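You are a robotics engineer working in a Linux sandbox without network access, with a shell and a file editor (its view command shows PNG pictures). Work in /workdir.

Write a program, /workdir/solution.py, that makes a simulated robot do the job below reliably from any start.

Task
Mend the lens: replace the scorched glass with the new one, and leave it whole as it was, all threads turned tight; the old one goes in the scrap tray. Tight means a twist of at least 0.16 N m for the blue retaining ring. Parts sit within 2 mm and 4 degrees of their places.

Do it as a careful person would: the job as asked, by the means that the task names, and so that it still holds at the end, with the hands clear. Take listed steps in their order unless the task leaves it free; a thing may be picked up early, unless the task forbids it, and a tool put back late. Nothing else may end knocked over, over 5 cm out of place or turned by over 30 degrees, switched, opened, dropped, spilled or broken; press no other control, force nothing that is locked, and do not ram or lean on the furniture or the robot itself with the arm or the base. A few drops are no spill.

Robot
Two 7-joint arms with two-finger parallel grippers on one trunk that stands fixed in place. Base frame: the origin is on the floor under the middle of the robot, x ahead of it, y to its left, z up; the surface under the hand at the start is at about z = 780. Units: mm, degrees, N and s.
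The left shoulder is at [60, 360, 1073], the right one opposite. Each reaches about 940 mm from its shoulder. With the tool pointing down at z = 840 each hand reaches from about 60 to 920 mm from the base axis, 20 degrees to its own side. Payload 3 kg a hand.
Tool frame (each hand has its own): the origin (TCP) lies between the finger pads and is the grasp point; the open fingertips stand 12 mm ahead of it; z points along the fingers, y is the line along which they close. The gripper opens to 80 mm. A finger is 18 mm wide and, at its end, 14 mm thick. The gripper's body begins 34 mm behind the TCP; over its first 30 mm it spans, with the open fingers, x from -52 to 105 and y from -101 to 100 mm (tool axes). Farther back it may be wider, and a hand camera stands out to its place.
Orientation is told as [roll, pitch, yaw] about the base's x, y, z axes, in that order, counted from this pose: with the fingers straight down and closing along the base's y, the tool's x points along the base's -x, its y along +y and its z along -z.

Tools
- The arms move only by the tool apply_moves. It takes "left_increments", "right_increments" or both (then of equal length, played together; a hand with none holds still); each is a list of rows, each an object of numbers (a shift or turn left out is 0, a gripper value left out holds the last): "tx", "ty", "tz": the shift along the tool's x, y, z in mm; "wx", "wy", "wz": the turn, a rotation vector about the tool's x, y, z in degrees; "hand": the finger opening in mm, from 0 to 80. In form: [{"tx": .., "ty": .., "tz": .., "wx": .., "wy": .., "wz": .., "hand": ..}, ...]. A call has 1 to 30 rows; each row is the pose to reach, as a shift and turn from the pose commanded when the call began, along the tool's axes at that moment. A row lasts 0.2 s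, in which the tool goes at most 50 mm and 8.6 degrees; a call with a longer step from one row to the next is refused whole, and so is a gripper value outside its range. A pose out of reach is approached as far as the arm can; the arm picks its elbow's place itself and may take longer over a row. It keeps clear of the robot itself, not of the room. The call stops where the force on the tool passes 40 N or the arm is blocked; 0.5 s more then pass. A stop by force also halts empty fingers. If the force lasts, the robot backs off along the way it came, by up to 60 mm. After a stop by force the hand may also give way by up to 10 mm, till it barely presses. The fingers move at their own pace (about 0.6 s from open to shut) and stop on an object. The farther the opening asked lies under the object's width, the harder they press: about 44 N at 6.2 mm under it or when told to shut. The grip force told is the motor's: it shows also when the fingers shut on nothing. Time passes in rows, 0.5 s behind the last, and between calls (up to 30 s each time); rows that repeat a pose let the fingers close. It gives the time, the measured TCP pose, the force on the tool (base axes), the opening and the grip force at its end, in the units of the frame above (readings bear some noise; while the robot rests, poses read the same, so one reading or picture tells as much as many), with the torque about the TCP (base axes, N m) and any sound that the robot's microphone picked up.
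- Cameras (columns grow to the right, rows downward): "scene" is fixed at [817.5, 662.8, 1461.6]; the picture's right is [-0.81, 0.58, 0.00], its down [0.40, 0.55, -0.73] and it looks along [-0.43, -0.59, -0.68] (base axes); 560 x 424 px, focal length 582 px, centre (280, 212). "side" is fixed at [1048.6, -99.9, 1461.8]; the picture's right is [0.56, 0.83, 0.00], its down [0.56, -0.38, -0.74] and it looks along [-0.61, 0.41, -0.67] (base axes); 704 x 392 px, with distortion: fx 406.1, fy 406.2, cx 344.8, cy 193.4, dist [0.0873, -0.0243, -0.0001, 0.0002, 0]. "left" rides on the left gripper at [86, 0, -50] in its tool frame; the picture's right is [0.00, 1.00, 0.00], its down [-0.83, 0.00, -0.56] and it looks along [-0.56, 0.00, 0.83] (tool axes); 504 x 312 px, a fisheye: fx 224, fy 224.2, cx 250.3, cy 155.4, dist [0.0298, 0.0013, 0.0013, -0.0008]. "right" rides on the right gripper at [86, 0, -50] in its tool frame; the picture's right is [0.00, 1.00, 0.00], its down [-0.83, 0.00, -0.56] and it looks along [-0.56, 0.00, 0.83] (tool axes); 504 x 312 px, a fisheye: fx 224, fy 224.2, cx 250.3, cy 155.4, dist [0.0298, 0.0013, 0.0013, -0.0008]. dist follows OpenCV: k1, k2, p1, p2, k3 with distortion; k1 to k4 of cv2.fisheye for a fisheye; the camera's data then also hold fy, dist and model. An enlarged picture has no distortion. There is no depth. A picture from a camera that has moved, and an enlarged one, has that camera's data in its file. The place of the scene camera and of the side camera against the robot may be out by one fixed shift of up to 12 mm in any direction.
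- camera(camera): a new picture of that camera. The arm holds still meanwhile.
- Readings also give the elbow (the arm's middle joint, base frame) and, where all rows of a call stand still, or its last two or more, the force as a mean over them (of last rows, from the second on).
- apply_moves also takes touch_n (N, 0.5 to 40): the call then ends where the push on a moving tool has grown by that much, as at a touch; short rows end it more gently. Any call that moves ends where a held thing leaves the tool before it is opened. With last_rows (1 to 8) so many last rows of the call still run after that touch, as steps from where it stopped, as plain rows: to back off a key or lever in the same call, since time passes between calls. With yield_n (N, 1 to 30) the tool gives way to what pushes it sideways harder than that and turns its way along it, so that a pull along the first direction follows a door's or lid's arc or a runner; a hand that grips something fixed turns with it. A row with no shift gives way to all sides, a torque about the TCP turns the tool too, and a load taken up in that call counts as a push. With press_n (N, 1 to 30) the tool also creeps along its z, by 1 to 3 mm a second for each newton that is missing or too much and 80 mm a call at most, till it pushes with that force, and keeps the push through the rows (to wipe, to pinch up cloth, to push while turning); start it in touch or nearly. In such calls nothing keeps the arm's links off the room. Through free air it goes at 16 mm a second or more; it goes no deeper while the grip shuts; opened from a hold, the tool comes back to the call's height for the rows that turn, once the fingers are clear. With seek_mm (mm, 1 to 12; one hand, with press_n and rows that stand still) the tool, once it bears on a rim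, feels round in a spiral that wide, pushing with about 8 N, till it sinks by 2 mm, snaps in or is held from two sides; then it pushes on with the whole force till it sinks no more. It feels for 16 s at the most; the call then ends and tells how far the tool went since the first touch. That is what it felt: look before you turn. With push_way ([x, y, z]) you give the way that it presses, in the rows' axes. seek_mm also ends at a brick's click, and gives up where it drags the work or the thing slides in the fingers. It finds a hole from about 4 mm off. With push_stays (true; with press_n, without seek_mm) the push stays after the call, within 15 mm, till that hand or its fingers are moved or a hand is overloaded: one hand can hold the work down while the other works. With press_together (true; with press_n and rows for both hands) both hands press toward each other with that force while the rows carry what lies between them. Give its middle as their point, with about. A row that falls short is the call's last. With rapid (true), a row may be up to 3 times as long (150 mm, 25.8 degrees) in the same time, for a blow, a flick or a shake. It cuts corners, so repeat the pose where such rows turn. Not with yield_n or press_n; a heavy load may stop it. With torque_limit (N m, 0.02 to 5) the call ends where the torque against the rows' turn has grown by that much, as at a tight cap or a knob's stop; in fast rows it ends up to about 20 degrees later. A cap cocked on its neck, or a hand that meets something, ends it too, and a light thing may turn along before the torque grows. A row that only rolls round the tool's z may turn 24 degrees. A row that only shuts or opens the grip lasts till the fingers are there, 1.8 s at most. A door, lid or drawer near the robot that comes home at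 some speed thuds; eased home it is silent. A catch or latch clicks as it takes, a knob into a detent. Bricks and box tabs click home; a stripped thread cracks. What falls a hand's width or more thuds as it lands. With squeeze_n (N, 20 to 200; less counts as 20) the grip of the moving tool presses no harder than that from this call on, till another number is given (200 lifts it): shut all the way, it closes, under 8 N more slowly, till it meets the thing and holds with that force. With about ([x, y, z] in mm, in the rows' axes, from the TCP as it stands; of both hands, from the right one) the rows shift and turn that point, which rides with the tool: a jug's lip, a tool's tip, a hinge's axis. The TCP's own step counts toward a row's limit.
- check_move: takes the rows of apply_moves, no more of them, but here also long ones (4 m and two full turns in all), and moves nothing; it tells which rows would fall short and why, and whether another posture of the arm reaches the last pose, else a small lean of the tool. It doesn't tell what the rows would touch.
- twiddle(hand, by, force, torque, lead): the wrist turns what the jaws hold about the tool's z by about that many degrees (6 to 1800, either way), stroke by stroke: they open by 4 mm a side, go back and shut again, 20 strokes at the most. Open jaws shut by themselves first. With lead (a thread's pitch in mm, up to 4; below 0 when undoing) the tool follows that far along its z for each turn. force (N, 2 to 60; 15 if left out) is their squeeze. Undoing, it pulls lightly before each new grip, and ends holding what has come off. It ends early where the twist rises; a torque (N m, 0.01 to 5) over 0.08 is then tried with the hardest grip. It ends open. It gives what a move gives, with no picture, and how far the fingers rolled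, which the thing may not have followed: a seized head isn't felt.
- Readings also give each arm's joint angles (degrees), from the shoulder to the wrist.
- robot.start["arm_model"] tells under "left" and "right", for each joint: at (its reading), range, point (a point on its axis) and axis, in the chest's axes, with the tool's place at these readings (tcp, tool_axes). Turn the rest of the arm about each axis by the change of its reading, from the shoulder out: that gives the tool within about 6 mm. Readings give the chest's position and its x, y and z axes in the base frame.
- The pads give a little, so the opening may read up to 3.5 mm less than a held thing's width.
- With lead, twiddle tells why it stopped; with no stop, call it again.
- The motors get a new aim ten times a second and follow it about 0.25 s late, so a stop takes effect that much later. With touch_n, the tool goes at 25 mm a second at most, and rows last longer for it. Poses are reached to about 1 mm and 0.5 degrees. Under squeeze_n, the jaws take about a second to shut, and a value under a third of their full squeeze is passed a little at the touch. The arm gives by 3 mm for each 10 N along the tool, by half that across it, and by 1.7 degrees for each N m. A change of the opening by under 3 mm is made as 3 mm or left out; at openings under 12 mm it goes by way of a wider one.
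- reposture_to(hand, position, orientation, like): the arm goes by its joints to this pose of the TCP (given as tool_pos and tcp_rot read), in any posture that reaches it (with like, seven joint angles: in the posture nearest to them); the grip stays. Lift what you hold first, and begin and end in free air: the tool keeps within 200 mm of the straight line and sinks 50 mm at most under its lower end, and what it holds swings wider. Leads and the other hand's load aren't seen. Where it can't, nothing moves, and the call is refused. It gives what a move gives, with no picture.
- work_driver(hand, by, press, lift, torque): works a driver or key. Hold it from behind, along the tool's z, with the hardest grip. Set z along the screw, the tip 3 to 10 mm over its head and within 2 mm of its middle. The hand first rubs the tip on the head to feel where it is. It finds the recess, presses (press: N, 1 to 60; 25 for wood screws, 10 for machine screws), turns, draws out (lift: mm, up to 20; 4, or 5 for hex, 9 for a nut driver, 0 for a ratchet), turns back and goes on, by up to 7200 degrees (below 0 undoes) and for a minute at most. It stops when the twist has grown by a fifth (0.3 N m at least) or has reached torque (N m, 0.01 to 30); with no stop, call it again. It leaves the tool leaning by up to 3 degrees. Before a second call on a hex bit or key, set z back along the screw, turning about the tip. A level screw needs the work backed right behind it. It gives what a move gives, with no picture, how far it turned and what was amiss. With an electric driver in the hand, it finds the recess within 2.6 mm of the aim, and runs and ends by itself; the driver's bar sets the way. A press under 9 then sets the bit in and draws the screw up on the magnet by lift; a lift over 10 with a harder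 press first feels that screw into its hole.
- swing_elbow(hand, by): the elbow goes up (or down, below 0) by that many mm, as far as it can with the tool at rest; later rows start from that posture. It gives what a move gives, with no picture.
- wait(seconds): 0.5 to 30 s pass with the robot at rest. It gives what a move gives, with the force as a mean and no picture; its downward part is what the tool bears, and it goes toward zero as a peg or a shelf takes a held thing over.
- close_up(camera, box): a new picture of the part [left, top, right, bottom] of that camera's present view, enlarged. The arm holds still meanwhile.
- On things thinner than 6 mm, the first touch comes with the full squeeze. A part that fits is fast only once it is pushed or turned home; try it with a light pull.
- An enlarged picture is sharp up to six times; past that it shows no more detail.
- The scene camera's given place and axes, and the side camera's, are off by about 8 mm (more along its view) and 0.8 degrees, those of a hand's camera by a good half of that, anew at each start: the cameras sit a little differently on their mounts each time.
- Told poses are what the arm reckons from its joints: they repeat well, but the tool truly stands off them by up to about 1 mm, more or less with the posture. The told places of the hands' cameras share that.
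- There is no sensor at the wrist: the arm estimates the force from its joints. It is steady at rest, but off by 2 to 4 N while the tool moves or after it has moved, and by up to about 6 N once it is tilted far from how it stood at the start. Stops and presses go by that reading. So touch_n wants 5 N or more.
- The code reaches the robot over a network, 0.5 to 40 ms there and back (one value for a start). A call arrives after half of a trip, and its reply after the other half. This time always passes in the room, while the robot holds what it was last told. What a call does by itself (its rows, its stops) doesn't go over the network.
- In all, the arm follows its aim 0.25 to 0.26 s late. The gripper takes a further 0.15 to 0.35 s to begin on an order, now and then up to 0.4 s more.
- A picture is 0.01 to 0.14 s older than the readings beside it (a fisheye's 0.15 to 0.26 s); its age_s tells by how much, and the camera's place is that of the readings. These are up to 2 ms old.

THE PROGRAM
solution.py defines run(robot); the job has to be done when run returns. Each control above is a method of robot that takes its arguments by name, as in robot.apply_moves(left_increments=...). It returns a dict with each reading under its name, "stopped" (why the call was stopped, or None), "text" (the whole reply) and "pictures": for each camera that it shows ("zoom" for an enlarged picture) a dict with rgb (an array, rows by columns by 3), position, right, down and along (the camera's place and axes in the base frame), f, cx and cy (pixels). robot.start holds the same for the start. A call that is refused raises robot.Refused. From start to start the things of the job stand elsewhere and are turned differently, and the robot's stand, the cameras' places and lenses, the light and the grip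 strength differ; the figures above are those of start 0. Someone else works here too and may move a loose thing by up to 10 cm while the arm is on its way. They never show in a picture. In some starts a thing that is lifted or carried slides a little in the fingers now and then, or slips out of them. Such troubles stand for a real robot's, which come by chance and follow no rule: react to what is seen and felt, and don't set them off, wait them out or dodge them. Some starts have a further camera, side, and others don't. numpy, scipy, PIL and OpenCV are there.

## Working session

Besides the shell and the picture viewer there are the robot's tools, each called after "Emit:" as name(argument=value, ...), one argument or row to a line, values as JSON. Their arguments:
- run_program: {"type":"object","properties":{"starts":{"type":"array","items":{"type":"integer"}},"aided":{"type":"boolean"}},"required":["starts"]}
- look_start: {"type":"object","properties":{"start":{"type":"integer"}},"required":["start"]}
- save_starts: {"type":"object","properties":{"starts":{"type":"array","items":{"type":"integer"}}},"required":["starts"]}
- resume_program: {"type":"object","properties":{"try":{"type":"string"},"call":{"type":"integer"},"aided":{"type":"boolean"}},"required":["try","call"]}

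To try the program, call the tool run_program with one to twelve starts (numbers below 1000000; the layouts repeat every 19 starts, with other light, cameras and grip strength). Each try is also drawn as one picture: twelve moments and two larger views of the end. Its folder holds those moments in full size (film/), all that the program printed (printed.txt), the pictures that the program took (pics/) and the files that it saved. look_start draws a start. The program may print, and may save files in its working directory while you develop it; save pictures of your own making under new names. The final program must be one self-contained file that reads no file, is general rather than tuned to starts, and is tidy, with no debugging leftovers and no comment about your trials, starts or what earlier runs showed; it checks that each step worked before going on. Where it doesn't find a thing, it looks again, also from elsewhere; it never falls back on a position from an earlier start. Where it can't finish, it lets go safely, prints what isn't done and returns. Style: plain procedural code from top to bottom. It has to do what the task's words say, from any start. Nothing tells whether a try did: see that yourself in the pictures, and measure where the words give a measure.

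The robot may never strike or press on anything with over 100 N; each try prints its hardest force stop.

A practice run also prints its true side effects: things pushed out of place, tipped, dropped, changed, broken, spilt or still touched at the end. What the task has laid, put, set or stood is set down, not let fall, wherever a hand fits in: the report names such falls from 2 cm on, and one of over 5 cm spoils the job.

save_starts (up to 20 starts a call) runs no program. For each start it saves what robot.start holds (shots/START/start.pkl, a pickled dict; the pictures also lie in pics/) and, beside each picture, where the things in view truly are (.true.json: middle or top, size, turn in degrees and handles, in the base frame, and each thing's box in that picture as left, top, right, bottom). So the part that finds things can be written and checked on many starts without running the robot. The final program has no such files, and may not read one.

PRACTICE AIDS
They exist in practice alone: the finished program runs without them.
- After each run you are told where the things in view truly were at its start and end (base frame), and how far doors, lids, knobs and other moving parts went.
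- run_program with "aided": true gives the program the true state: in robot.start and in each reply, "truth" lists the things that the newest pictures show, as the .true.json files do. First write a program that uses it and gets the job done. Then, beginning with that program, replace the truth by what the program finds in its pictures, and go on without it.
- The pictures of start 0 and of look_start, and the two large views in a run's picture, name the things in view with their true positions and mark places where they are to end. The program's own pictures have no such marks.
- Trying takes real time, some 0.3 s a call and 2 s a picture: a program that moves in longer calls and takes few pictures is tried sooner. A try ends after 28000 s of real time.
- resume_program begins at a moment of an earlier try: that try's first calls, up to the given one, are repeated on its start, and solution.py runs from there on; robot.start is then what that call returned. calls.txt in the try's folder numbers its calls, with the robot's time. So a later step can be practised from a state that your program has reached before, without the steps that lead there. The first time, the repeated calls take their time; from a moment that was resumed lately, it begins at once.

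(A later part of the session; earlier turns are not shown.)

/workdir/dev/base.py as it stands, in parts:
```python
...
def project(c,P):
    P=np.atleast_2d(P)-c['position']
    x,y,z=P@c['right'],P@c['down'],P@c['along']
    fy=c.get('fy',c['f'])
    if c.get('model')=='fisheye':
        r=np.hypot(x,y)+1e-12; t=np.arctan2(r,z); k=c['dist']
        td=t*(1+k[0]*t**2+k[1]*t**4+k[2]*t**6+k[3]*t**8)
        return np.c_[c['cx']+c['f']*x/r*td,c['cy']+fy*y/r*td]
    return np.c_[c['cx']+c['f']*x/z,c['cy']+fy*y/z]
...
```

Emit:
run_program(
  starts=[1,4,15],
  aided=true,
)

```text
start 1: the program ran to its end; ended at 46 s after 58 calls; force stops 0; side effects: none; picture: runs/006_start1/film.png
truly, at the start (base frame, mm): lens barrel middle [734.0, 122.0, 817.0], turned -101.0 degrees; new glass middle [766.0, 273.0, 788.0], turned 125.0 degrees; brass pressure ring middle [734.0, 122.0, 866.0], turned -101.0 degrees; blue retaining ring middle [734.0, 122.0, 861.0], turned -101.0 degrees; scorched glass middle [734.0, 122.0, 856.0], turned -101.0 degrees; lens scrap top [600.0, 94.0, 784.0], turned -108.0 degrees; white optics pad middle [615.0, 215.0, 782.0], turned -90.0 degrees; scrap tray middle [600.0, 94.0, 792.0], turned -108.0 degrees; blue reset button middle [838.0, 419.0, 826.0], slid to -0.0 (shut 0.0, open 2.0); grade dial middle [835.0, 478.0, 834.0], turned to -45.0 degrees (shut -45.0, open 45.0); extractor switch middle [835.0, 543.0, 834.0], turned to 40.0 degrees (shut -40.0, open 40.0); keyboard drawer middle [658.0, 380.0, 650.0], slid to 0.0 (shut 0.0, open 240.0)
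truly, at the end (base frame, mm): lens barrel middle [734.0, 122.0, 817.0], turned -101.0 degrees; new glass middle [766.0, 273.0, 788.0], turned 125.0 degrees; brass pressure ring middle [734.0, 122.0, 866.0], turned -101.0 degrees; blue retaining ring middle [734.0, 122.0, 861.0], turned -101.0 degrees; scorched glass middle [734.0, 122.0, 856.0], turned -101.0 degrees; lens scrap top [600.0, 94.0, 784.0], turned -108.0 degrees; white lot card middle [855.0, 90.0, 781.0], turned -87.0 degrees; scrap tray middle [600.0, 94.0, 792.0], turned -108.0 degrees; white optics pad middle [615.0, 215.0, 782.0], turned -90.0 degrees; ink pad middle [900.0, 260.0, 788.0], turned -90.0 degrees; rubber stamp middle [930.0, 359.0, 819.0], turned -90.0 degrees; blue reset button middle [838.0, 419.0, 826.0], slid to -0.0 (shut 0.0, open 2.0); dark piston middle [1053.0, 170.0, 822.0], turned -15.0 degrees; dark piston middle [1053.0, 68.0, 822.0], turned 60.0 degrees; dark piston middle [1053.0, 272.0, 822.0], turned -90.0 degrees; keyboard drawer middle [658.0, 380.0, 650.0], slid to 0.0 (shut 0.0, open 240.0)
truly, parts that move: blue reset button slides from 0 (shut) to 2 (open) mm: -0 at the start, -0 to -0 on the way, -0 at the end; grade dial turns from -45 (shut) to 45 (open) degrees: -45 at the start, -45 to -45 on the way, -45 at the end; extractor switch turns from -40 (shut) to 40 (open) degrees: 40 at the start, 40 to 40 on the way, 40 at the end; keyboard drawer slides from 0 (shut) to 240 (open) mm: 0 at the start, 0 to 0 on the way, 0 at the end; gauge needle turns from 0 (shut) to 342 (open) degrees: -0 at the start, -0 to -0 on the way, -0 at the end; gauge plunger slides from 0 (shut) to 10 (open) mm: -0 at the start, -0 to -0 on the way, -0 at the end
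3, 0.05] None
err [ 0.1 -0.4  0.2] [ 0.1 -0.1  0. ] [-0.2, 0.3, 0.7] [-0.08, -0.11, 0.06] None
err [0.3 0.1 0.3] [ 0.16 -0.15 -0.  ] [0.8, 1.0, 1.6] [-0.16, -0.05, 0.02] None
err [-0.3 -0.1  0.4] [ 0.16 -0.15 -0.  ] [0.7, 2.5, 1.6] [-0.27, -0.02, 0.07] None
err [-0.4  0.1 -0.1] [-0.  -0.1 -0.1] [0.5, 0.7, 2.4] [0.06, -0.01, 0.06] None
err [ 0.1 -0.5  0.2] [ 0.28 -0.1   0.  ] [0.1, 0.5, 2.9] [0.03, -0.03, 0.1] None
err [-0.1  0.2  0. ] [-0.  -0.3 -0.2] [1.1, 0.3, 1.6] [-0.01, 0.09, 0.09] None
err [ 0.  -0.4  0.5] [ 0.  -0.1  0.1] [0.0, 3.0, 0.6] [-0.27, -0.11, 0.01] None
err [0.4 0.1 0.2] [-0.2 -0.   0.1] [-1.0, 2.2, 1.1] [-0.16, -0.02, -0.03] None
err [ 0.2 -0.3  0.6] [-0.2 -0.1  0.1] [-0.1, -0.7, 0.9] [0.05, -0.17, 0.05] None
err [0.  0.  0.1] [-0.1 -0.   0.1] [-0.1, 0.0, 2.6] [-0.03, 0.03, 0.02] None
err [0.1 0.1 0.1] [-0.2 -0.1  0.1] [-0.8, 0.0, 1.4] [0.0, -0.04, 0.03] None
err [0.1 0.1 0.1] [-0.2 -0.1  0.1] [-0.9, 0.1, 1.6] [-0.01, -0.05, 0.03] None
err [0.1 0.1 0.1] [-0.2 -0.1  0.1] [-0.9, 0.2, 1.7] [-0.03, -0.07, 0.04] None
err [-0.2  0.1  0.1] [-0.2 -0.1  0.1] [-0.7, -0.2, 1.8] [0.01, -0.03, 0.04] None
err [-0.5  0.1  0.1] [-0.2 -0.1  0.1] [-0.8, -0.1, 1.5] [0.01, -0.05, 0.03] None
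err [-0.9  0.   0.1] [-0.2 -0.1  0.1] [-0.7, 0.1, 1.6] [-0.01, -0.04, 0.03] None
err [ 0.3 -0.3 -0.2] [-0.2 -0.   0.1] [-1.3, 0.7, 0.3] [-0.16, -0.08, 0.06] None
err [ 0.  -0.3  0. ] [-0.2 -0.1  0.1] [-1.3, 0.8, 0.1] [-0.16, -0.08, 0.07] None
err [-0.3 -0.3  0. ] [-0.2 -0.1  0.1] [-1.0, 0.9, 0.3] [-0.16, -0.06, 0.07] None
err [-0.3 -0.6  0. ] [-0.2 -0.1  0.1] [-1.1, 0.8, 0.3] [-0.16, -0.07, 0.07] None
err [-0.3 -0.9  0. ] [-0.2 -0.1  0.1] [-1.1, 0.8, 0.4] [-0.16, -0.07, 0.07] None
err [-0.2  0.1  0.1] [-0.2 -0.1  0.1] [-0.5, 1.6, 0.4] [-0.17, -0.03, 0.1] None
err [-0.2 -0.3  0.2] [-0.2 -0.1  0.1] [-0.7, 1.5, 0.1] [-0.18, -0.06, 0.09] None
err [-0.2 -0.6  0.2] [-0.2 -0.1  0.1] [-0.7, 1.3, 0.1] [-0.16, -0.05, 0.1] None
err [-0.2 -0.9  0.2] [-0.2 -0.1  0.1] [-0.8, 1.4, 0.1] [-0.16, -0.06, 0.11] None
err [ 0.1 -0.2  0.4] [-0.2 -0.1  0.1] [1.4, 1.2, 1.1] [-0.11, 0.22, 0.16] None
err [ 0.2 -0.3 -0.4] [-0.2 -0.1  0.1] [-1.1, 0.9, 2.1] [-0.18, -0.14, 0.16] None
err [ 0.4 -0.4 -0.1] [-0.2 -0.1  0.1] [-1.0, 1.2, 3.7] [-0.17, -0.22, 0.19] None
err [ 0.5 -0.3  0.1] [-0.2 -0.1  0.1] [-0.8, 0.4, 3.8] [-0.15, -0.15, 0.18] None
err [ 0.2 -0.5 -0.5] [-0.2 -0.   0.1] [-0.4, -0.9, 3.4] [0.07, -0.12, 0.13] None
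err [ 0.2 -0.4  0.3] [-0.2 -0.1  0.1] [-1.5, 0.4, 2.8] [-0.08, -0.21, 0.11] None

start 4: the program ran to its end; ended at 46 s after 58 calls; force stops 0; side effects: none; picture: runs/006_start4/film.png
truly, at the start (base frame, mm): lens barrel middle [771.0, -51.0, 817.0], turned -89.0 degrees; new glass middle [624.0, 71.0, 791.0], turned -125.0 degrees; brass pressure ring middle [771.0, -51.0, 866.0], turned -89.0 degrees; blue retaining ring middle [771.0, -51.0, 861.0], turned -89.0 degrees; scorched glass middle [771.0, -51.0, 856.0], turned -89.0 degrees; lens scrap top [660.0, -170.0, 784.0], turned -90.0 degrees; white optics pad middle [665.0, 115.0, 782.0], turned -90.0 degrees; scrap tray middle [660.0, -170.0, 792.0], turned -90.0 degrees; blue reset button middle [888.0, 319.0, 826.0], slid to -0.0 (shut 0.0, open 2.0); keyboard drawer middle [708.0, 280.0, 650.0], slid to 0.0 (shut 0.0, open 240.0)
truly, at the end (base frame, mm): lens barrel middle [771.0, -51.0, 817.0], turned -89.0 degrees; new glass middle [624.0, 71.0, 791.0], turned -125.0 degrees; brass pressure ring middle [771.0, -51.0, 866.0], turned -89.0 degrees; blue retaining ring middle [771.0, -51.0, 861.0], turned -89.0 degrees; scorched glass middle [771.0, -51.0, 856.0], turned -89.0 degrees; lens scrap top [660.0, -170.0, 784.0], turned -90.0 degrees; white lot card middle [905.0, -10.0, 781.0], turned -87.0 degrees; scrap tray middle [660.0, -170.0, 792.0], turned -90.0 degrees; white optics pad middle [665.0, 115.0, 782.0], turned -90.0 degrees; ink pad middle [950.0, 160.0, 788.0], turned -90.0 degrees; gauge plunger middle [1025.0, -160.0, 802.0], slid to -0.0 (shut 0.0, open 10.0); dark piston middle [1103.0, -32.0, 822.0], turned 60.0 degrees; dark piston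 middle [1103.0, 70.0, 822.0], turned -15.0 degrees; rubber stamp middle [980.0, 259.0, 819.0], turned -90.0 degrees; blue reset button middle [888.0, 319.0, 826.0], slid to -0.0 (shut 0.0, open 2.0); dark piston middle [1103.0, 172.0, 822.0], turned -90.0 degrees
truly, parts that move: blue reset button slides from 0 (shut) to 2 (open) mm: -0 at the start, -0 to -0 on the way, -0 at the end; keyboard drawer slides from 0 (shut) to 240 (open) mm: 0 at the start, 0 to 0 on the way, 0 at the end; gauge plunger slides from 0 (shut) to 10 (open) mm: -0 at the start, -0 to -0 on the way, -0 at the end; gauge needle turns from 0 (shut) to 342 (open) degrees: -0 at the start, -0 to -0 on the way, -0 at the end
[0.6, -0.2, 0.0] [0.24, 0.16, -0.08] None
err [ 0.1 -0.1  0.7] [ 0.1 -0.1  0. ] [1.1, 1.2, -0.1] [0.03, 0.13, 0.0] None
err [ 0.4 -0.6  1. ] [ 0.1  -0.28 -0.1 ] [0.7, -0.2, 1.0] [0.21, 0.16, -0.09] None
err [ 0.3 -0.2  0.5] [-0.09 -0.03 -0.  ] [1.9, 0.0, -0.3] [0.22, 0.13, -0.05] None
err [0.4 0.2 1. ] [-0.  -0.1 -0.2] [0.5, 0.8, -0.5] [0.08, 0.1, -0.14] None
err [0.3 0.1 1. ] [ 0.  -0.   0.2] [-0.8, -2.9, -1.9] [0.31, -0.19, 0.08] None
err [-0.3 -0.1  0. ] [ 0.  -0.2  0.1] [1.7, 0.3, 1.1] [0.14, 0.22, -0.08] None
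err [0.5 0.3 0.7] [ 0.1 -0.  -0.1] [-1.5, -1.4, -1.3] [0.31, -0.07, -0.13] None
err [ 0.4 -0.6  0.1] [ 0.2 -0.1 -0.2] [0.0, 1.1, 0.7] [-0.16, 0.02, 0.01] None
err [0.6 0.  1. ] [-0.2  0.  -0.2] [0.3, 0.0, 0.3] [0.19, 0.0, -0.1] None
err [-0.1  0.   0.9] [-0.1  0.1 -0.1] [0.3, -0.1, 0.8] [0.15, -0.01, 0.03] None
err [-0.2  0.   0.6] [-0.2  0.  -0.2] [0.8, -0.3, 0.5] [0.17, 0.04, 0.01] None
err [-0.2  0.   0.5] [-0.2  0.  -0.2] [1.0, -0.3, 0.6] [0.17, 0.07, 0.02] None
err [-0.2  0.   0.5] [-0.2  0.  -0.2] [0.7, -0.3, 0.7] [0.17, 0.05, 0.01] None
err [ 0.7 -0.1  0.3] [-0.2  0.  -0.2] [1.1, -1.1, 0.0] [0.21, 0.14, -0.14] None
err [ 0.5 -0.1  0.4] [-0.2  0.  -0.2] [0.8, -1.0, 0.0] [0.21, 0.12, -0.14] None
err [ 0.2 -0.1  0.4] [-0.2  0.  -0.2] [0.9, -1.0, -0.1] [0.2, 0.14, -0.13] None
err [-0.1 -0.1  0.3] [-0.2  0.  -0.2] [1.0, -1.2, -0.1] [0.22, 0.14, -0.14] None
err [-0.4 -0.1  0.3] [-0.2  0.  -0.2] [1.0, -1.1, -0.3] [0.2, 0.14, -0.15] None
err [0.9 0.  0.1] [-0.2  0.  -0.2] [1.9, -0.5, -0.5] [0.17, 0.17, -0.04] None
err [ 0.9 -0.3  0.4] [-0.2  0.  -0.2] [1.9, -0.3, -0.4] [0.17, 0.18, -0.05] None
err [0.  0.  0.6] [-0.2  0.  -0.2] [1.9, -0.5, -0.5] [0.25, 0.26, 0.04] None
err [ 0.1 -0.4  0.5] [-0.2  0.  -0.2] [1.8, -0.4, -0.5] [0.24, 0.27, 0.04] None
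err [ 0.1 -0.7  0.4] [-0.2  0.  -0.2] [1.8, -0.7, -0.5] [0.27, 0.25, 0.03] None
err [ 0.7 -0.3  0.5] [-0.2  0.  -0.2] [1.2, -0.4, -0.6] [0.28, 0.15, 0.03] None
err [ 0.7 -0.7  0.8] [-0.2  0.  -0.2] [1.2, -0.3, -0.7] [0.26, 0.14, 0.05] None
err [0.6 0.2 0.6] [-0.2  0.  -0.2] [-0.6, -0.3, -0.6] [0.06, 0.04, 0.01] None
err [ 0.2  0.3 -0.1] [-0.2  0.  -0.2] [0.1, 0.6, -0.8] [0.17, 0.0, -0.03] None
err [0.3 0.2 0.4] [-0.2  0.  -0.2] [0.7, 0.2, -0.9] [0.18, 0.14, -0.02] None
err [ 0.2  0.3 -0.2] [-0.2  0.  -0.2] [-1.0, -0.1, -1.8] [0.13, -0.02, 0.07] None
err [0.5 0.3 0.5] [-0.2  0.  -0.2] [0.0, -0.1, -1.6] [0.19, -0.04, 0.01] None
err [0.4 0.3 0. ] [-0.2  0.  -0.2] [-0.6, 0.3, -0.8] [0.07, -0.07, -0.09] None

start 15: the program ran to its end; ended at 46 s after 58 calls; force stops 0; side effects: none; picture: runs/006_start15/film.png
truly, at the start (base frame, mm): lens barrel middle [516.0, 81.0, 817.0], turned -109.0 degrees; new glass middle [511.0, 321.0, 788.0], turned 50.0 degrees; brass pressure ring middle [516.0, 81.0, 866.0], turned -109.0 degrees; blue retaining ring middle [516.0, 81.0, 861.0], turned -109.0 degrees; scorched glass middle [516.0, 81.0, 856.0], turned -109.0 degrees; lens scrap top [510.0, -70.0, 784.0], turned -90.0 degrees; blue reset button middle [738.0, 419.0, 826.0], slid to -0.0 (shut 0.0, open 2.0); grade dial middle [735.0, 478.0, 834.0], turned to -45.0 degrees (shut -45.0, open 45.0); scrap tray middle [510.0, -70.0, 792.0], turned -90.0 degrees; extractor switch middle [735.0, 542.0, 834.0], turned to 40.0 degrees (shut -40.0, open 40.0); enamel mug middle [860.0, -270.0, 910.0], turned 110.0 degrees; white optics pad middle [515.0, 215.0, 782.0], turned -90.0 degrees; rubber stamp middle [830.0, 359.0, 819.0], turned -90.0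 degrees; ink pad middle [800.0, 260.0, 788.0], turned -90.0 degrees; white lot card middle [755.0, 90.0, 781.0], turned -87.0 degrees; small cleaning brush middle [840.0, 450.0, 797.0], turned -90.0 degrees
truly, at the end (base frame, mm): lens barrel middle [516.0, 81.0, 817.0], turned -109.0 degrees; new glass middle [511.0, 321.0, 788.0], turned 50.0 degrees; brass pressure ring middle [516.0, 81.0, 866.0], turned -109.0 degrees; blue retaining ring middle [516.0, 81.0, 861.0], turned -109.0 degrees; scorched glass middle [516.0, 81.0, 856.0], turned -109.0 degrees; lens scrap top [510.0, -70.0, 784.0], turned -90.0 degrees; white optics pad middle [515.0, 215.0, 782.0], turned -90.0 degrees; scrap tray middle [510.0, -70.0, 792.0], turned -90.0 degrees; white lot card middle [755.0, 90.0, 781.0], turned -87.0 degrees; ink pad middle [800.0, 260.0, 788.0], turned -90.0 degrees; enamel mug middle [860.0, -270.0, 910.0], turned 110.0 degrees; keyboard drawer middle [558.0, 380.0, 650.0], slid to 0.0 (shut 0.0, open 240.0); blue reset button middle [738.0, 419.0, 826.0], slid to -0.0 (shut 0.0, open 2.0); rubber stamp middle [830.0, 359.0, 819.0], turned -90.0 degrees; dark piston middle [953.0, 68.0, 822.0], turned 60.0 degrees
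truly, parts that move: blue reset button slides from 0 (shut) to 2 (open) mm: -0 at the start, -0 to -0 on the way, -0 at the end; grade dial turns from -45 (shut) to 45 (open) degrees: -45 at the start, -45 to -45 on the way, -45 at the end; extractor switch turns from -40 (shut) to 40 (open) degrees: 40 at the start, 40 to 40 on the way, 40 at the end; gauge plunger slides from 0 (shut) to 10 (open) mm: -0 at the start, -0 to -0 on the way, -0 at the end; gauge needle turns from 0 (shut) to 342 (open) degrees: -0 at the start, -0 to -0 on the way, -0 at the end; keyboard drawer slides from 0 (shut) to 240 (open) mm: 0 at the start, 0 to 0 on the way, 0 at the end
-0.3] [-0.1 -0.2 -0. ] [0.8, 0.1, -0.8] [-0.02, -0.09, 0.03] None
err [-0.1  0.1  0.1] [ 0.03 -0.09 -0.  ] [-1.4, -0.6, -1.1] [-0.06, -0.2, 0.0] None
err [0.  0.3 0.6] [ 0.13 -0.06 -0.  ] [-0.5, 0.0, 0.4] [0.02, -0.17, -0.19] None
err [ 0.   0.4 -0.2] [ 0.1 -0.1  0.1] [0.1, 1.2, -1.7] [0.05, -0.22, 0.26] None
err [-0.1  0.  -0.1] [ 0.   0.1 -0.1] [1.3, 0.5, -2.1] [-0.01, -0.05, -0.06] None
err [-0.4  0.1  0.5] [-0.19  0.1   0.15] [1.0, 1.9, -2.2] [-0.17, -0.14, 0.23] None
err [-0.3 -0.1  0.6] [0.  0.  0.1] [1.8, 1.3, -0.3] [0.01, 0.1, 0.12] None
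err [-0.3  0.5  0.1] [-0.  -0.   0.2] [0.4, -1.4, -2.2] [0.11, -0.22, 0.03] None
err [-0.6  0.5  0.3] [-0.1  0.1  0. ] [1.5, 1.0, -2.1] [-0.16, -0.02, 0.03] None
err [-0.7  0.2  0.7] [0.  0.2 0. ] [0.8, 1.4, 0.2] [-0.21, -0.04, 0.03] None
err [-0.6  0.5  0.4] [-0.2  0.1  0. ] [0.9, 1.7, -0.6] [-0.37, -0.02, 0.07] None
err [-0.6  0.5  0.4] [-0.2  0.1  0. ] [0.9, 1.6, -0.6] [-0.36, -0.01, 0.07] None
err [-0.6  0.5  0.4] [-0.2  0.1  0. ] [0.9, 1.6, -0.6] [-0.36, -0.01, 0.07] None
err [-0.9  0.5  0.4] [-0.2  0.1  0. ] [0.9, 1.6, -0.6] [-0.36, 0.0, 0.07] None
err [ 0.2  0.  -0.1] [-0.1  0.1  0. ] [0.0, 1.3, -0.7] [-0.34, -0.15, 0.04] None
err [ 0.   0.  -0.1] [-0.2  0.1  0. ] [-0.1, 1.5, -0.7] [-0.37, -0.16, 0.04] None
err [-0.3  0.  -0.1] [-0.2  0.1  0. ] [-0.1, 1.3, -0.7] [-0.36, -0.16, 0.03] None
err [-0.6  0.  -0.1] [-0.2  0.1  0. ] [0.0, 1.4, -0.6] [-0.36, -0.15, 0.03] None
err [-0.3  0.8  0.1] [-0.2  0.1  0. ] [-0.1, 1.2, -0.4] [-0.38, -0.18, -0.05] None
err [-0.3  0.4  0.1] [-0.2  0.1  0. ] [-0.1, 1.3, -0.4] [-0.38, -0.17, -0.05] None
err [-0.3  0.1  0.1] [-0.2  0.1  0. ] [-0.2, 1.2, -0.4] [-0.38, -0.19, -0.05] None
err [-0.3 -0.2  0.1] [-0.2  0.1  0. ] [-0.1, 1.3, -0.5] [-0.39, -0.18, -0.05] None
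err [-0.3 -0.4  0.1] [-0.2  0.1  0. ] [0.0, 1.2, -0.5] [-0.38, -0.17, -0.05] None
err [ 0.3  0.4 -0.2] [-0.2  0.1  0. ] [-0.3, 0.2, -0.4] [-0.17, -0.19, -0.01] None
err [ 0.3 -0.1 -0.2] [-0.2  0.1  0. ] [-0.4, 0.1, -0.5] [-0.17, -0.2, -0.01] None
err [ 0.   0.2 -0.5] [-0.2  0.1  0. ] [0.2, 0.8, -1.5] [-0.11, 0.08, -0.02] None
err [ 0.1  0.3 -0.3] [-0.2  0.1  0. ] [0.2, 1.1, -0.9] [-0.1, -0.06, 0.15] None
err [ 0.2  0.4 -0.1] [-0.2  0.1  0. ] [0.2, -0.3, -1.4] [0.11, -0.05, 0.11] None
err [0.  0.3 0. ] [-0.2  0.1  0. ] [0.3, 0.3, -0.6] [-0.09, 0.07, 0.19] None
err [ 0.4 -0.1  0.3] [-0.2  0.1  0. ] [-0.6, 0.5, -1.3] [-0.01, -0.08, 0.24] None
err [ 0.4 -0.2 -0.2] [-0.2  0.1  0. ] [-0.2, 0.2, -0.2] [0.01, -0.21, 0.14] None
```

```bash
cd /workdir; ls runs; cat runs/*_start4/printed.txt
```

```text
002_start1
003_start1
004_start1
005_start1
006_start1
006_start15
006_start4
err [ 0.1 -0.1  0.7] [0. 0. 0.] [-0.7, -0.1, -0.6] [0.1, 0.02, -0.13] None
err [ 0.3 -0.2 -0.2] [-0.07 -0.19 -0.2 ] [0.5, -0.5, 1.6] [0.22, 0.15, -0.04] None
err [ 0.4 -0.1  0.7] [-0.07 -0.19 -0.2 ] [0.6, -0.2, 0.0] [0.24, 0.16, -0.08] None
err [ 0.1 -0.1  0.7] [ 0.1 -0.1  0. ] [1.1, 1.2, -0.1] [0.03, 0.13, 0.0] None
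err [ 0.4 -0.6  1. ] [ 0.1  -0.28 -0.1 ] [0.7, -0.2, 1.0] [0.21, 0.16, -0.09] None
err [ 0.3 -0.2  0.5] [-0.09 -0.03 -0.  ] [1.9, 0.0, -0.3] [0.22, 0.13, -0.05] None
err [0.4 0.2 1. ] [-0.  -0.1 -0.2] [0.5, 0.8, -0.5] [0.08, 0.1, -0.14] None
err [0.3 0.1 1. ] [ 0.  -0.   0.2] [-0.8, -2.9, -1.9] [0.31, -0.19, 0.08] None
err [-0.3 -0.1  0. ] [ 0.  -0.2  0.1] [1.7, 0.3, 1.1] [0.14, 0.22, -0.08] None
err [0.5 0.3 0.7] [ 0.1 -0.  -0.1] [-1.5, -1.4, -1.3] [0.31, -0.07, -0.13] None
err [ 0.4 -0.6  0.1] [ 0.2 -0.1 -0.2] [0.0, 1.1, 0.7] [-0.16, 0.02, 0.01] None
err [0.6 0.  1. ] [-0.2  0.  -0.2] [0.3, 0.0, 0.3] [0.19, 0.0, -0.1] None
err [-0.1  0.   0.9] [-0.1  0.1 -0.1] [0.3, -0.1, 0.8] [0.15, -0.01, 0.03] None
err [-0.2  0.   0.6] [-0.2  0.  -0.2] [0.8, -0.3, 0.5] [0.17, 0.04, 0.01] None
err [-0.2  0.   0.5] [-0.2  0.  -0.2] [1.0, -0.3, 0.6] [0.17, 0.07, 0.02] None
err [-0.2  0.   0.5] [-0.2  0.  -0.2] [0.7, -0.3, 0.7] [0.17, 0.05, 0.01] None
err [ 0.7 -0.1  0.3] [-0.2  0.  -0.2] [1.1, -1.1, 0.0] [0.21, 0.14, -0.14] None
err [ 0.5 -0.1  0.4] [-0.2  0.  -0.2] [0.8, -1.0, 0.0] [0.21, 0.12, -0.14] None
err [ 0.2 -0.1  0.4] [-0.2  0.  -0.2] [0.9, -1.0, -0.1] [0.2, 0.14, -0.13] None
err [-0.1 -0.1  0.3] [-0.2  0.  -0.2] [1.0, -1.2, -0.1] [0.22, 0.14, -0.14] None
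err [-0.4 -0.1  0.3] [-0.2  0.  -0.2] [1.0, -1.1, -0.3] [0.2, 0.14, -0.15] None
err [0.9 0.  0.1] [-0.2  0.  -0.2] [1.9, -0.5, -0.5] [0.17, 0.17, -0.04] None
err [ 0.9 -0.3  0.4] [-0.2  0.  -0.2] [1.9, -0.3, -0.4] [0.17, 0.18, -0.05] None
err [0.  0.  0.6] [-0.2  0.  -0.2] [1.9, -0.5, -0.5] [0.25, 0.26, 0.04] None
err [ 0.1 -0.4  0.5] [-0.2  0.  -0.2] [1.8, -0.4, -0.5] [0.24, 0.27, 0.04] None
err [ 0.1 -0.7  0.4] [-0.2  0.  -0.2] [1.8, -0.7, -0.5] [0.27, 0.25, 0.03] None
err [ 0.7 -0.3  0.5] [-0.2  0.  -0.2] [1.2, -0.4, -0.6] [0.28, 0.15, 0.03] None
err [ 0.7 -0.7  0.8] [-0.2  0.  -0.2] [1.2, -0.3, -0.7] [0.26, 0.14, 0.05] None
err [0.6 0.2 0.6] [-0.2  0.  -0.2] [-0.6, -0.3, -0.6] [0.06, 0.04, 0.01] None
err [ 0.2  0.3 -0.1] [-0.2  0.  -0.2] [0.1, 0.6, -0.8] [0.17, 0.0, -0.03] None
err [0.3 0.2 0.4] [-0.2  0.  -0.2] [0.7, 0.2, -0.9] [0.18, 0.14, -0.02] None
err [ 0.2  0.3 -0.2] [-0.2  0.  -0.2] [-1.0, -0.1, -1.8] [0.13, -0.02, 0.07] None
err [0.5 0.3 0.5] [-0.2  0.  -0.2] [0.0, -0.1, -1.6] [0.19, -0.04, 0.01] None
err [0.4 0.3 0. ] [-0.2  0.  -0.2] [-0.6, 0.3, -0.8] [0.07, -0.07, -0.09] None
```

```bash
cd /workdir; cat > dev/vis0.py <<'E'
import numpy as np, cv2, pickle
from scipy.spatial.transform import Rotation as Rot
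from scipy.optimize import least_squares
from base import project
UP=np.array([0,0,1.])
def corrected(c,fix):
    A=np.c_[c['right'],c['down'],c['along']]
    B=A@Rot.from_rotvec(fix[3:],degrees=True).as_matrix()
    return dict(c,position=c['position']+A@fix[:3],right=B[:,0],down=B[:,1],along=B[:,2])
def rays(c,uv):
    return np.outer((uv[:,0]-c['cx'])/c['f'],c['right'])+np.outer((uv[:,1]-c['cy'])/c['f'],c['down'])+c['along']
def frame(axis):
    a=np.cross([0,1.,0],axis); a/=np.linalg.norm(a); return a,np.cross(axis,a)
def sample(c,img,P):
    uv=project(c,P.reshape(-1,3)).reshape(P.shape[:-1]+(2,)).astype(np.float32)
    return cv2.remap(img,uv[...,0],uv[...,1],cv2.INTER_LINEAR,borderMode=cv2.BORDER_REPLICATE),uv
def edges(c,img,C,axis,r,w,n=120):
    a,b=frame(axis); t=np.linspace(0,2*np.pi,n*3,endpoint=False)
    out=np.outer(np.cos(t),a)+np.outer(np.sin(t),b)
    rs=r+np.arange(-w-.2,w+.21,.05)
    p,uv=sample(c,img,C+rs[:,None,None]*out)
    p=p.reshape(len(rs),n,3,3).mean(2); out=out[1::3]
    g=np.linalg.norm(p[6:]-p[:-6],axis=2); rs=rs[3:-3]
    k=g[1:-1].argmax(0)+1; i=np.arange(n)
    g0,g1,g2=g[k-1,i],g[k,i],g[k+1,i]
    ok=(g1>=g0)&(g1>=g2)&(g1>6)
    rr=rs[k]+.05*np.clip(.5*(g0-g2)/np.minimum(g0-2*g1+g2,-1e-6),-.5,.5)
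    uv=project(c,C+rr[:,None]*out)
    ok&=(uv>2).all(1)&(uv<img.shape[0]-3).all(1)
    return uv[ok],g1[ok]
def radial(c,uv,C,axis):
    d=rays(c,uv); s=((C-c['position'])@axis)/(d@axis)
    return np.linalg.norm(c['position']+s[:,None]*d-C,axis=1)
def coarse(c,C,radii,span):
    res=.4; R=max(radii)+1.5; m=int((R+span)/res)
    g=np.arange(-m,m+1)*res
    X,Y=np.meshgrid(g,g)
    top,_=sample(c,cv2.GaussianBlur(c['rgb'],(0,0),1).astype(np.float32),np.stack([X+C[0],Y+C[1],X*0+C[2]],-1))
    gx=cv2.Sobel(top,-1,1,0)/8; gy=cv2.Sobel(top,-1,0,1)/8
    z=((gx+1j*gy)**2).sum(2); mag=np.abs(z); z=z/(mag+16)
    k=int(R/res); x,y=np.meshgrid(np.arange(-k,k+1)*res,np.arange(-k,k+1)*res); rr=np.hypot(x,y)
    wgt=sum(np.exp(-.5*((rr-r)/.5)**2)/r for r in radii); wgt/=wgt.sum()
    K=wgt*np.exp(2j*np.arctan2(y,x))
    f=lambda a,b: cv2.matchTemplate(a.astype(np.float32),b.astype(np.float32),cv2.TM_CCORR)
    s=f(z.real,K.real)+f(z.imag,K.imag)
    j,i=np.unravel_index(s.argmax(),s.shape)
    return C+[g[i+k],g[j+k],0],s.max()
def fit(c,C,radii,axis=UP,tilt=False):
    img=cv2.GaussianBlur(c['rgb'].astype(np.float32),(0,0),.8)
    x=np.r_[C,0,0,0]
    ax=lambda x: Rot.from_rotvec([x[3],x[4],0],degrees=True).apply(axis)
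    for w in (1.2,.7,.4,.4):
        E=[edges(c,img,x[:3],ax(x),r,w)[0] for r in radii]
        def res(x):
            return np.r_[np.concatenate([radial(c,e,x[:3],ax(x))-r-s*x[5] for e,r,s in zip(E,radii,(-1,1))]),x[3:5]*(1e-3 if tilt else 1),x[5]*.5]
        o=least_squares(res,x,loss='cauchy',f_scale=w/5); x=o.x
    return x,E,np.mean(np.abs(o.fun)<.15),np.median(np.abs(o.fun))
E
cat > dev/cal1.py <<'E'
import sys; sys.path.insert(0,'dev')
from vis0 import *
np.set_printoptions(precision=2,suppress=True,linewidth=150)
for run in ['006_start1','006_start4','006_start15']:
    D=pickle.load(open(f'runs/{run}/calib.pkl','rb'))
    obs=[]
    for d in D:
        C,s=coarse(d['z'],d['B'],(18,27),12)
        x,E,inl,med=fit(d['z'],C,(18,27))
        #print(s.round(2),x,[len(e) for e in E],round(inl,2),round(med,3))
        obs.append((d['z'],E))
    def solve(idx,freez,freer=True):
        def res(x):
            out=[]
            for i in idx:
                z,E=obs[i]; c=corrected(z,x[:6])
                for e,r in zip(E,x[9:11]): out.append(radial(c,e,x[6:9],UP)-r)
            return np.r_[np.concatenate(out),(x[8]-878)*(1e-4 if freez else 1),(x[9:11]-[18,27])*(1e-4 if freer else 3)]
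        o=least_squares(res,np.r_[np.zeros(6),D[0]['B'],18,27],loss='soft_l1',f_scale=.1)
        return o.x,np.median(np.abs(o.fun))
    print(run,D[0]['B'])
    for idx,fz in [(range(12),True),(range(12),False),(range(6),False),([1,2,4,5],False),([0,2,4],False),([2,4,7,8],True)]:
        x,m=solve(idx,fz); print(list(idx),fz,x,round(m,3))
    x,m=solve(range(6),False)
    for d in D:
        c=corrected(d['z'],x[:6]); y,E,inl,med=fit(c,x[6:9],x[9:11],tilt=True); print('   ',y-np.r_[x[6:9],0,0,0],round(inl,2),round(med,3))
E
python3 dev/cal1.py
```

```text
006_start1 [734. 122. 878.]
[0, 1, 2, 3, 4, 5, 6, 7, 8, 9, 10, 11] True [  3.02  -0.36  -0.78  -0.2    0.26  -0.16 735.6  121.72 879.24  17.88  26.87] 0.091
[0, 1, 2, 3, 4, 5, 6, 7, 8, 9, 10, 11] False [  3.02  -0.37  -0.77  -0.2    0.26  -0.16 735.6  121.72 879.24  17.88  26.88] 0.091
[0, 1, 2, 3, 4, 5] False [-34.11   3.93   3.34  -0.44  14.21 -20.79 735.5  121.81 878.01  18.01  27.06] 0.044
[1, 2, 4, 5] False [-32.23   3.2    2.6   -0.47  13.44 -19.66 735.51 121.78 878.    18.03  27.11] 0.045
[0, 2, 4] False [ -8.87  -1.45  -1.25  -0.4    4.56  -6.85 735.46 121.67 878.    18.1   27.21] 0.05
[2, 4, 7, 8] True [  2.95  -0.37  -1.76   0.1    0.32  -0.08 735.47 121.65 878.49  17.98  27.04] 0.074
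    [-0.14  0.    0.16 -0.3  -0.06 -0.01] 1.0 0.021
    [-0.   -0.02  0.07 -0.02 -0.27  0.01] 1.0 0.024
    [-0.01  0.22 -0.35 -0.06 -0.28  0.01] 0.97 0.041
    [-0.08  0.03  0.14 -0.29 -0.1  -0.01] 0.97 0.024
    [ 0.03 -0.08 -0.09 -0.18 -0.01 -0.  ] 1.0 0.037
    [ 0.06 -0.05 -0.17 -0.21 -0.01  0.  ] 1.0 0.025
    [-1.28  0.05  0.84 -0.76  0.36  0.1 ] 0.48 0.174
    [ 0.47 -1.15  0.37 -8.58 -1.84  0.03] 0.96 0.034
    [-1.4  -1.08  2.    2.06  1.61 -0.15] 0.63 0.092
    [ 1.63  0.51 -1.33 -1.95 -0.43  0.14] 0.43 0.188
    [-1.75  0.18  2.17  0.85  1.99 -0.24] 0.56 0.122
    [-2.2  -0.35  2.57  3.52  1.01 -0.05] 0.53 0.142
006_start4 [771. -51. 878.]
[0, 1, 2, 3, 4, 5, 6, 7, 8, 9, 10, 11] True [ -7.78  -3.01  -8.83  -3.     2.    -2.47 770.84 -51.69 876.94  19.17  29.06] 0.809
[0, 1, 2, 3, 4, 5, 6, 7, 8, 9, 10, 11] False [ -7.8   -2.92  -8.85  -2.99   2.01  -2.48 770.83 -51.69 877.07  19.16  29.05] 0.821
[0, 1, 2, 3, 4, 5] False [ 23.81  11.33  14.28   0.97 -11.31  18.26 770.65 -51.72 877.99  16.69  24.91] 0.332
[1, 2, 4, 5] False [-66.56  32.27  34.86  -2.09  33.75 -47.36 771.38 -52.   877.99  17.42  26.16] 0.765
[0, 2, 4] False [ 68.45  88.84  63.79   0.5  -60.3   93.15 770.5  -50.78 878.    16.66  25.12] 0.164
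[2, 4, 7, 8] True [ -5.33  11.38   0.55  -3.91   1.7   -3.26 769.15 -51.65 899.54  17.14  25.14] 0.366
    [-0.31  0.03  1.59  1.45  2.22 -0.06] 0.77 0.052
    [-0.74  0.4   1.01 -1.44  2.37 -0.01] 0.81 0.05
    [ 2.17  2.32 -3.71  2.61 -3.23  0.2 ] 0.64 0.085
    [ 4.85 -2.06 -6.68  0.14 -6.52  0.26] 0.66 0.066
    [-0.33 -3.59 -4.37 -3.91 -0.05  0.14] 0.63 0.081
    [-0.   -0.02  1.18  2.57 -0.49 -0.07] 0.82 0.045
    [ 0.84 -0.1  -0.69 -2.2   1.61 -0.06] 0.59 0.109
    [-4.73  0.67  4.06 -0.04  2.67  0.29] 0.73 0.062
    [-3.66  0.52  4.58  1.25  3.59 -0.04] 0.56 0.063
    [ 1.89 -0.54 -2.13  1.09  0.16  0.01] 0.6 0.139
    [ 1.02 -0.24 -1.14  1.61 -3.32 -0.12] 0.66 0.063
    [-2.06  1.36  2.05 -1.29  2.66 -0.01] 0.51 0.138
006_start15 [516.  81. 878.]
[0, 1, 2, 3, 4, 5, 6, 7, 8, 9, 10, 11] True [ -0.78   2.74   9.91   1.48  -0.83  -0.17 516.73  80.85 879.79  16.4   25.36] 0.479
[0, 1, 2, 3, 4, 5, 6, 7, 8, 9, 10, 11] False [ -0.79   2.66   9.95   1.47  -0.82  -0.17 516.74  80.85 879.71  16.4   25.37] 0.478
[0, 1, 2, 3, 4, 5] False [-33.69  -3.53   2.64  -2.3   11.01 -16.14 516.95  81.1  878.    18.05  27.74] 0.216
[1, 2, 4, 5] False [ -6.09  -9.29  -0.92  -2.52   0.99  -1.87 516.74  80.97 878.    18.15  27.86] 0.175
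[0, 2, 4] False [ 37.56  -3.78   3.15  -2.69 -14.58  20.28 516.36  80.96 878.    18.2   28.08] 0.157
[2, 4, 7, 8] True [ -3.02  -9.89  18.26  -1.     0.44   0.73 516.78  81.1  867.81  16.74  25.77] 0.354
    [-0.81 -0.24  1.46 -0.88  2.14 -0.1 ] 0.85 0.045
    [-0.02 -1.62  4.46  1.85 -0.24 -0.23] 0.94 0.034
    [ 0.03 -1.61  1.78 -1.65 -0.21  0.08] 0.73 0.064
    [-2.18 -0.71  2.3  -0.92  1.92  0.06] 0.83 0.052
    [-1.46  1.77  2.22  1.21  1.42  0.04] 0.85 0.059
    [-0.32  0.47  0.92  1.14  1.22 -0.09] 0.91 0.045
    [ 1.7   0.99 -1.37 -0.68 -0.33  0.18] 0.61 0.121
    [-4.55 -1.77  3.95 -6.18 -2.79 -0.23] 0.97 0.039
    [-1.22 -0.91  1.48  2.67  3.91  0.22] 0.64 0.068
    [-0.11  0.83  0.27 -0.04 -0.47 -0.11] 0.6 0.123
    [-3.14 -0.32  3.19 -3.77  0.87  0.  ] 0.49 0.158
    [ 0.44  0.37 -0.57 -0.53 -1.43  0.1 ] 0.55 0.128
```

```bash
cd /workdir; cat > dev/cal2.py <<'E'
import sys; sys.path.insert(0,'dev')
from vis0 import *
np.set_printoptions(precision=2,suppress=True,linewidth=150)
ims=[]
for run in ['006_start4','006_start15']:
    D=pickle.load(open(f'runs/{run}/calib.pkl','rb'))
    for d in [D[0],D[2],D[3],D[7]]:
        C,s=coarse(d['z'],d['B'],(18,27),12)
        x,E,inl,med=fit(d['z'],C,(18,27))
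        im=d['z']['rgb'].copy()
        for e in E:
            for u,v in e: cv2.circle(im,(int(u),int(v)),1,(255,0,0),-1)
        ims.append(im); print(C-d['B'],s,x[:3]-d['B'],inl)
cv2.imwrite('/tmp/m.png',cv2.resize(np.vstack([np.hstack(ims[:4]),np.hstack(ims[4:])])[:,:,::-1],None,fx=.8,fy=.8))
E
python3 dev/cal2.py
```

```text
[-7.6  0.4  0. ] 0.41882008 [-3.95  0.55 -4.7 ] 0.8913043478260869
[-4.  -5.2  0. ] 0.374308 [-3.48 -4.02 -1.35] 0.5975609756097561
[-6.   2.4  0. ] 0.31716886 [-7.22  2.34  1.1 ] 0.6052631578947368
[-6.8  1.6  0. ] 0.2965379 [-3.46  1.92 -2.61] 0.676923076923077
[2.8 2.8 0. ] 0.54424864 [0.07 3.2  4.65] 0.8433734939759037
[-0.4  5.6  0. ] 0.43411368 [-1.95  1.15  5.06] 0.7966101694915254
[1.2 2.4 0. ] 0.44408813 [-3.53  2.4   5.43] 0.6521739130434783
[0.  2.4 0. ] 0.42417753 [-6.61  2.34  4.47] 0.632183908045977
```

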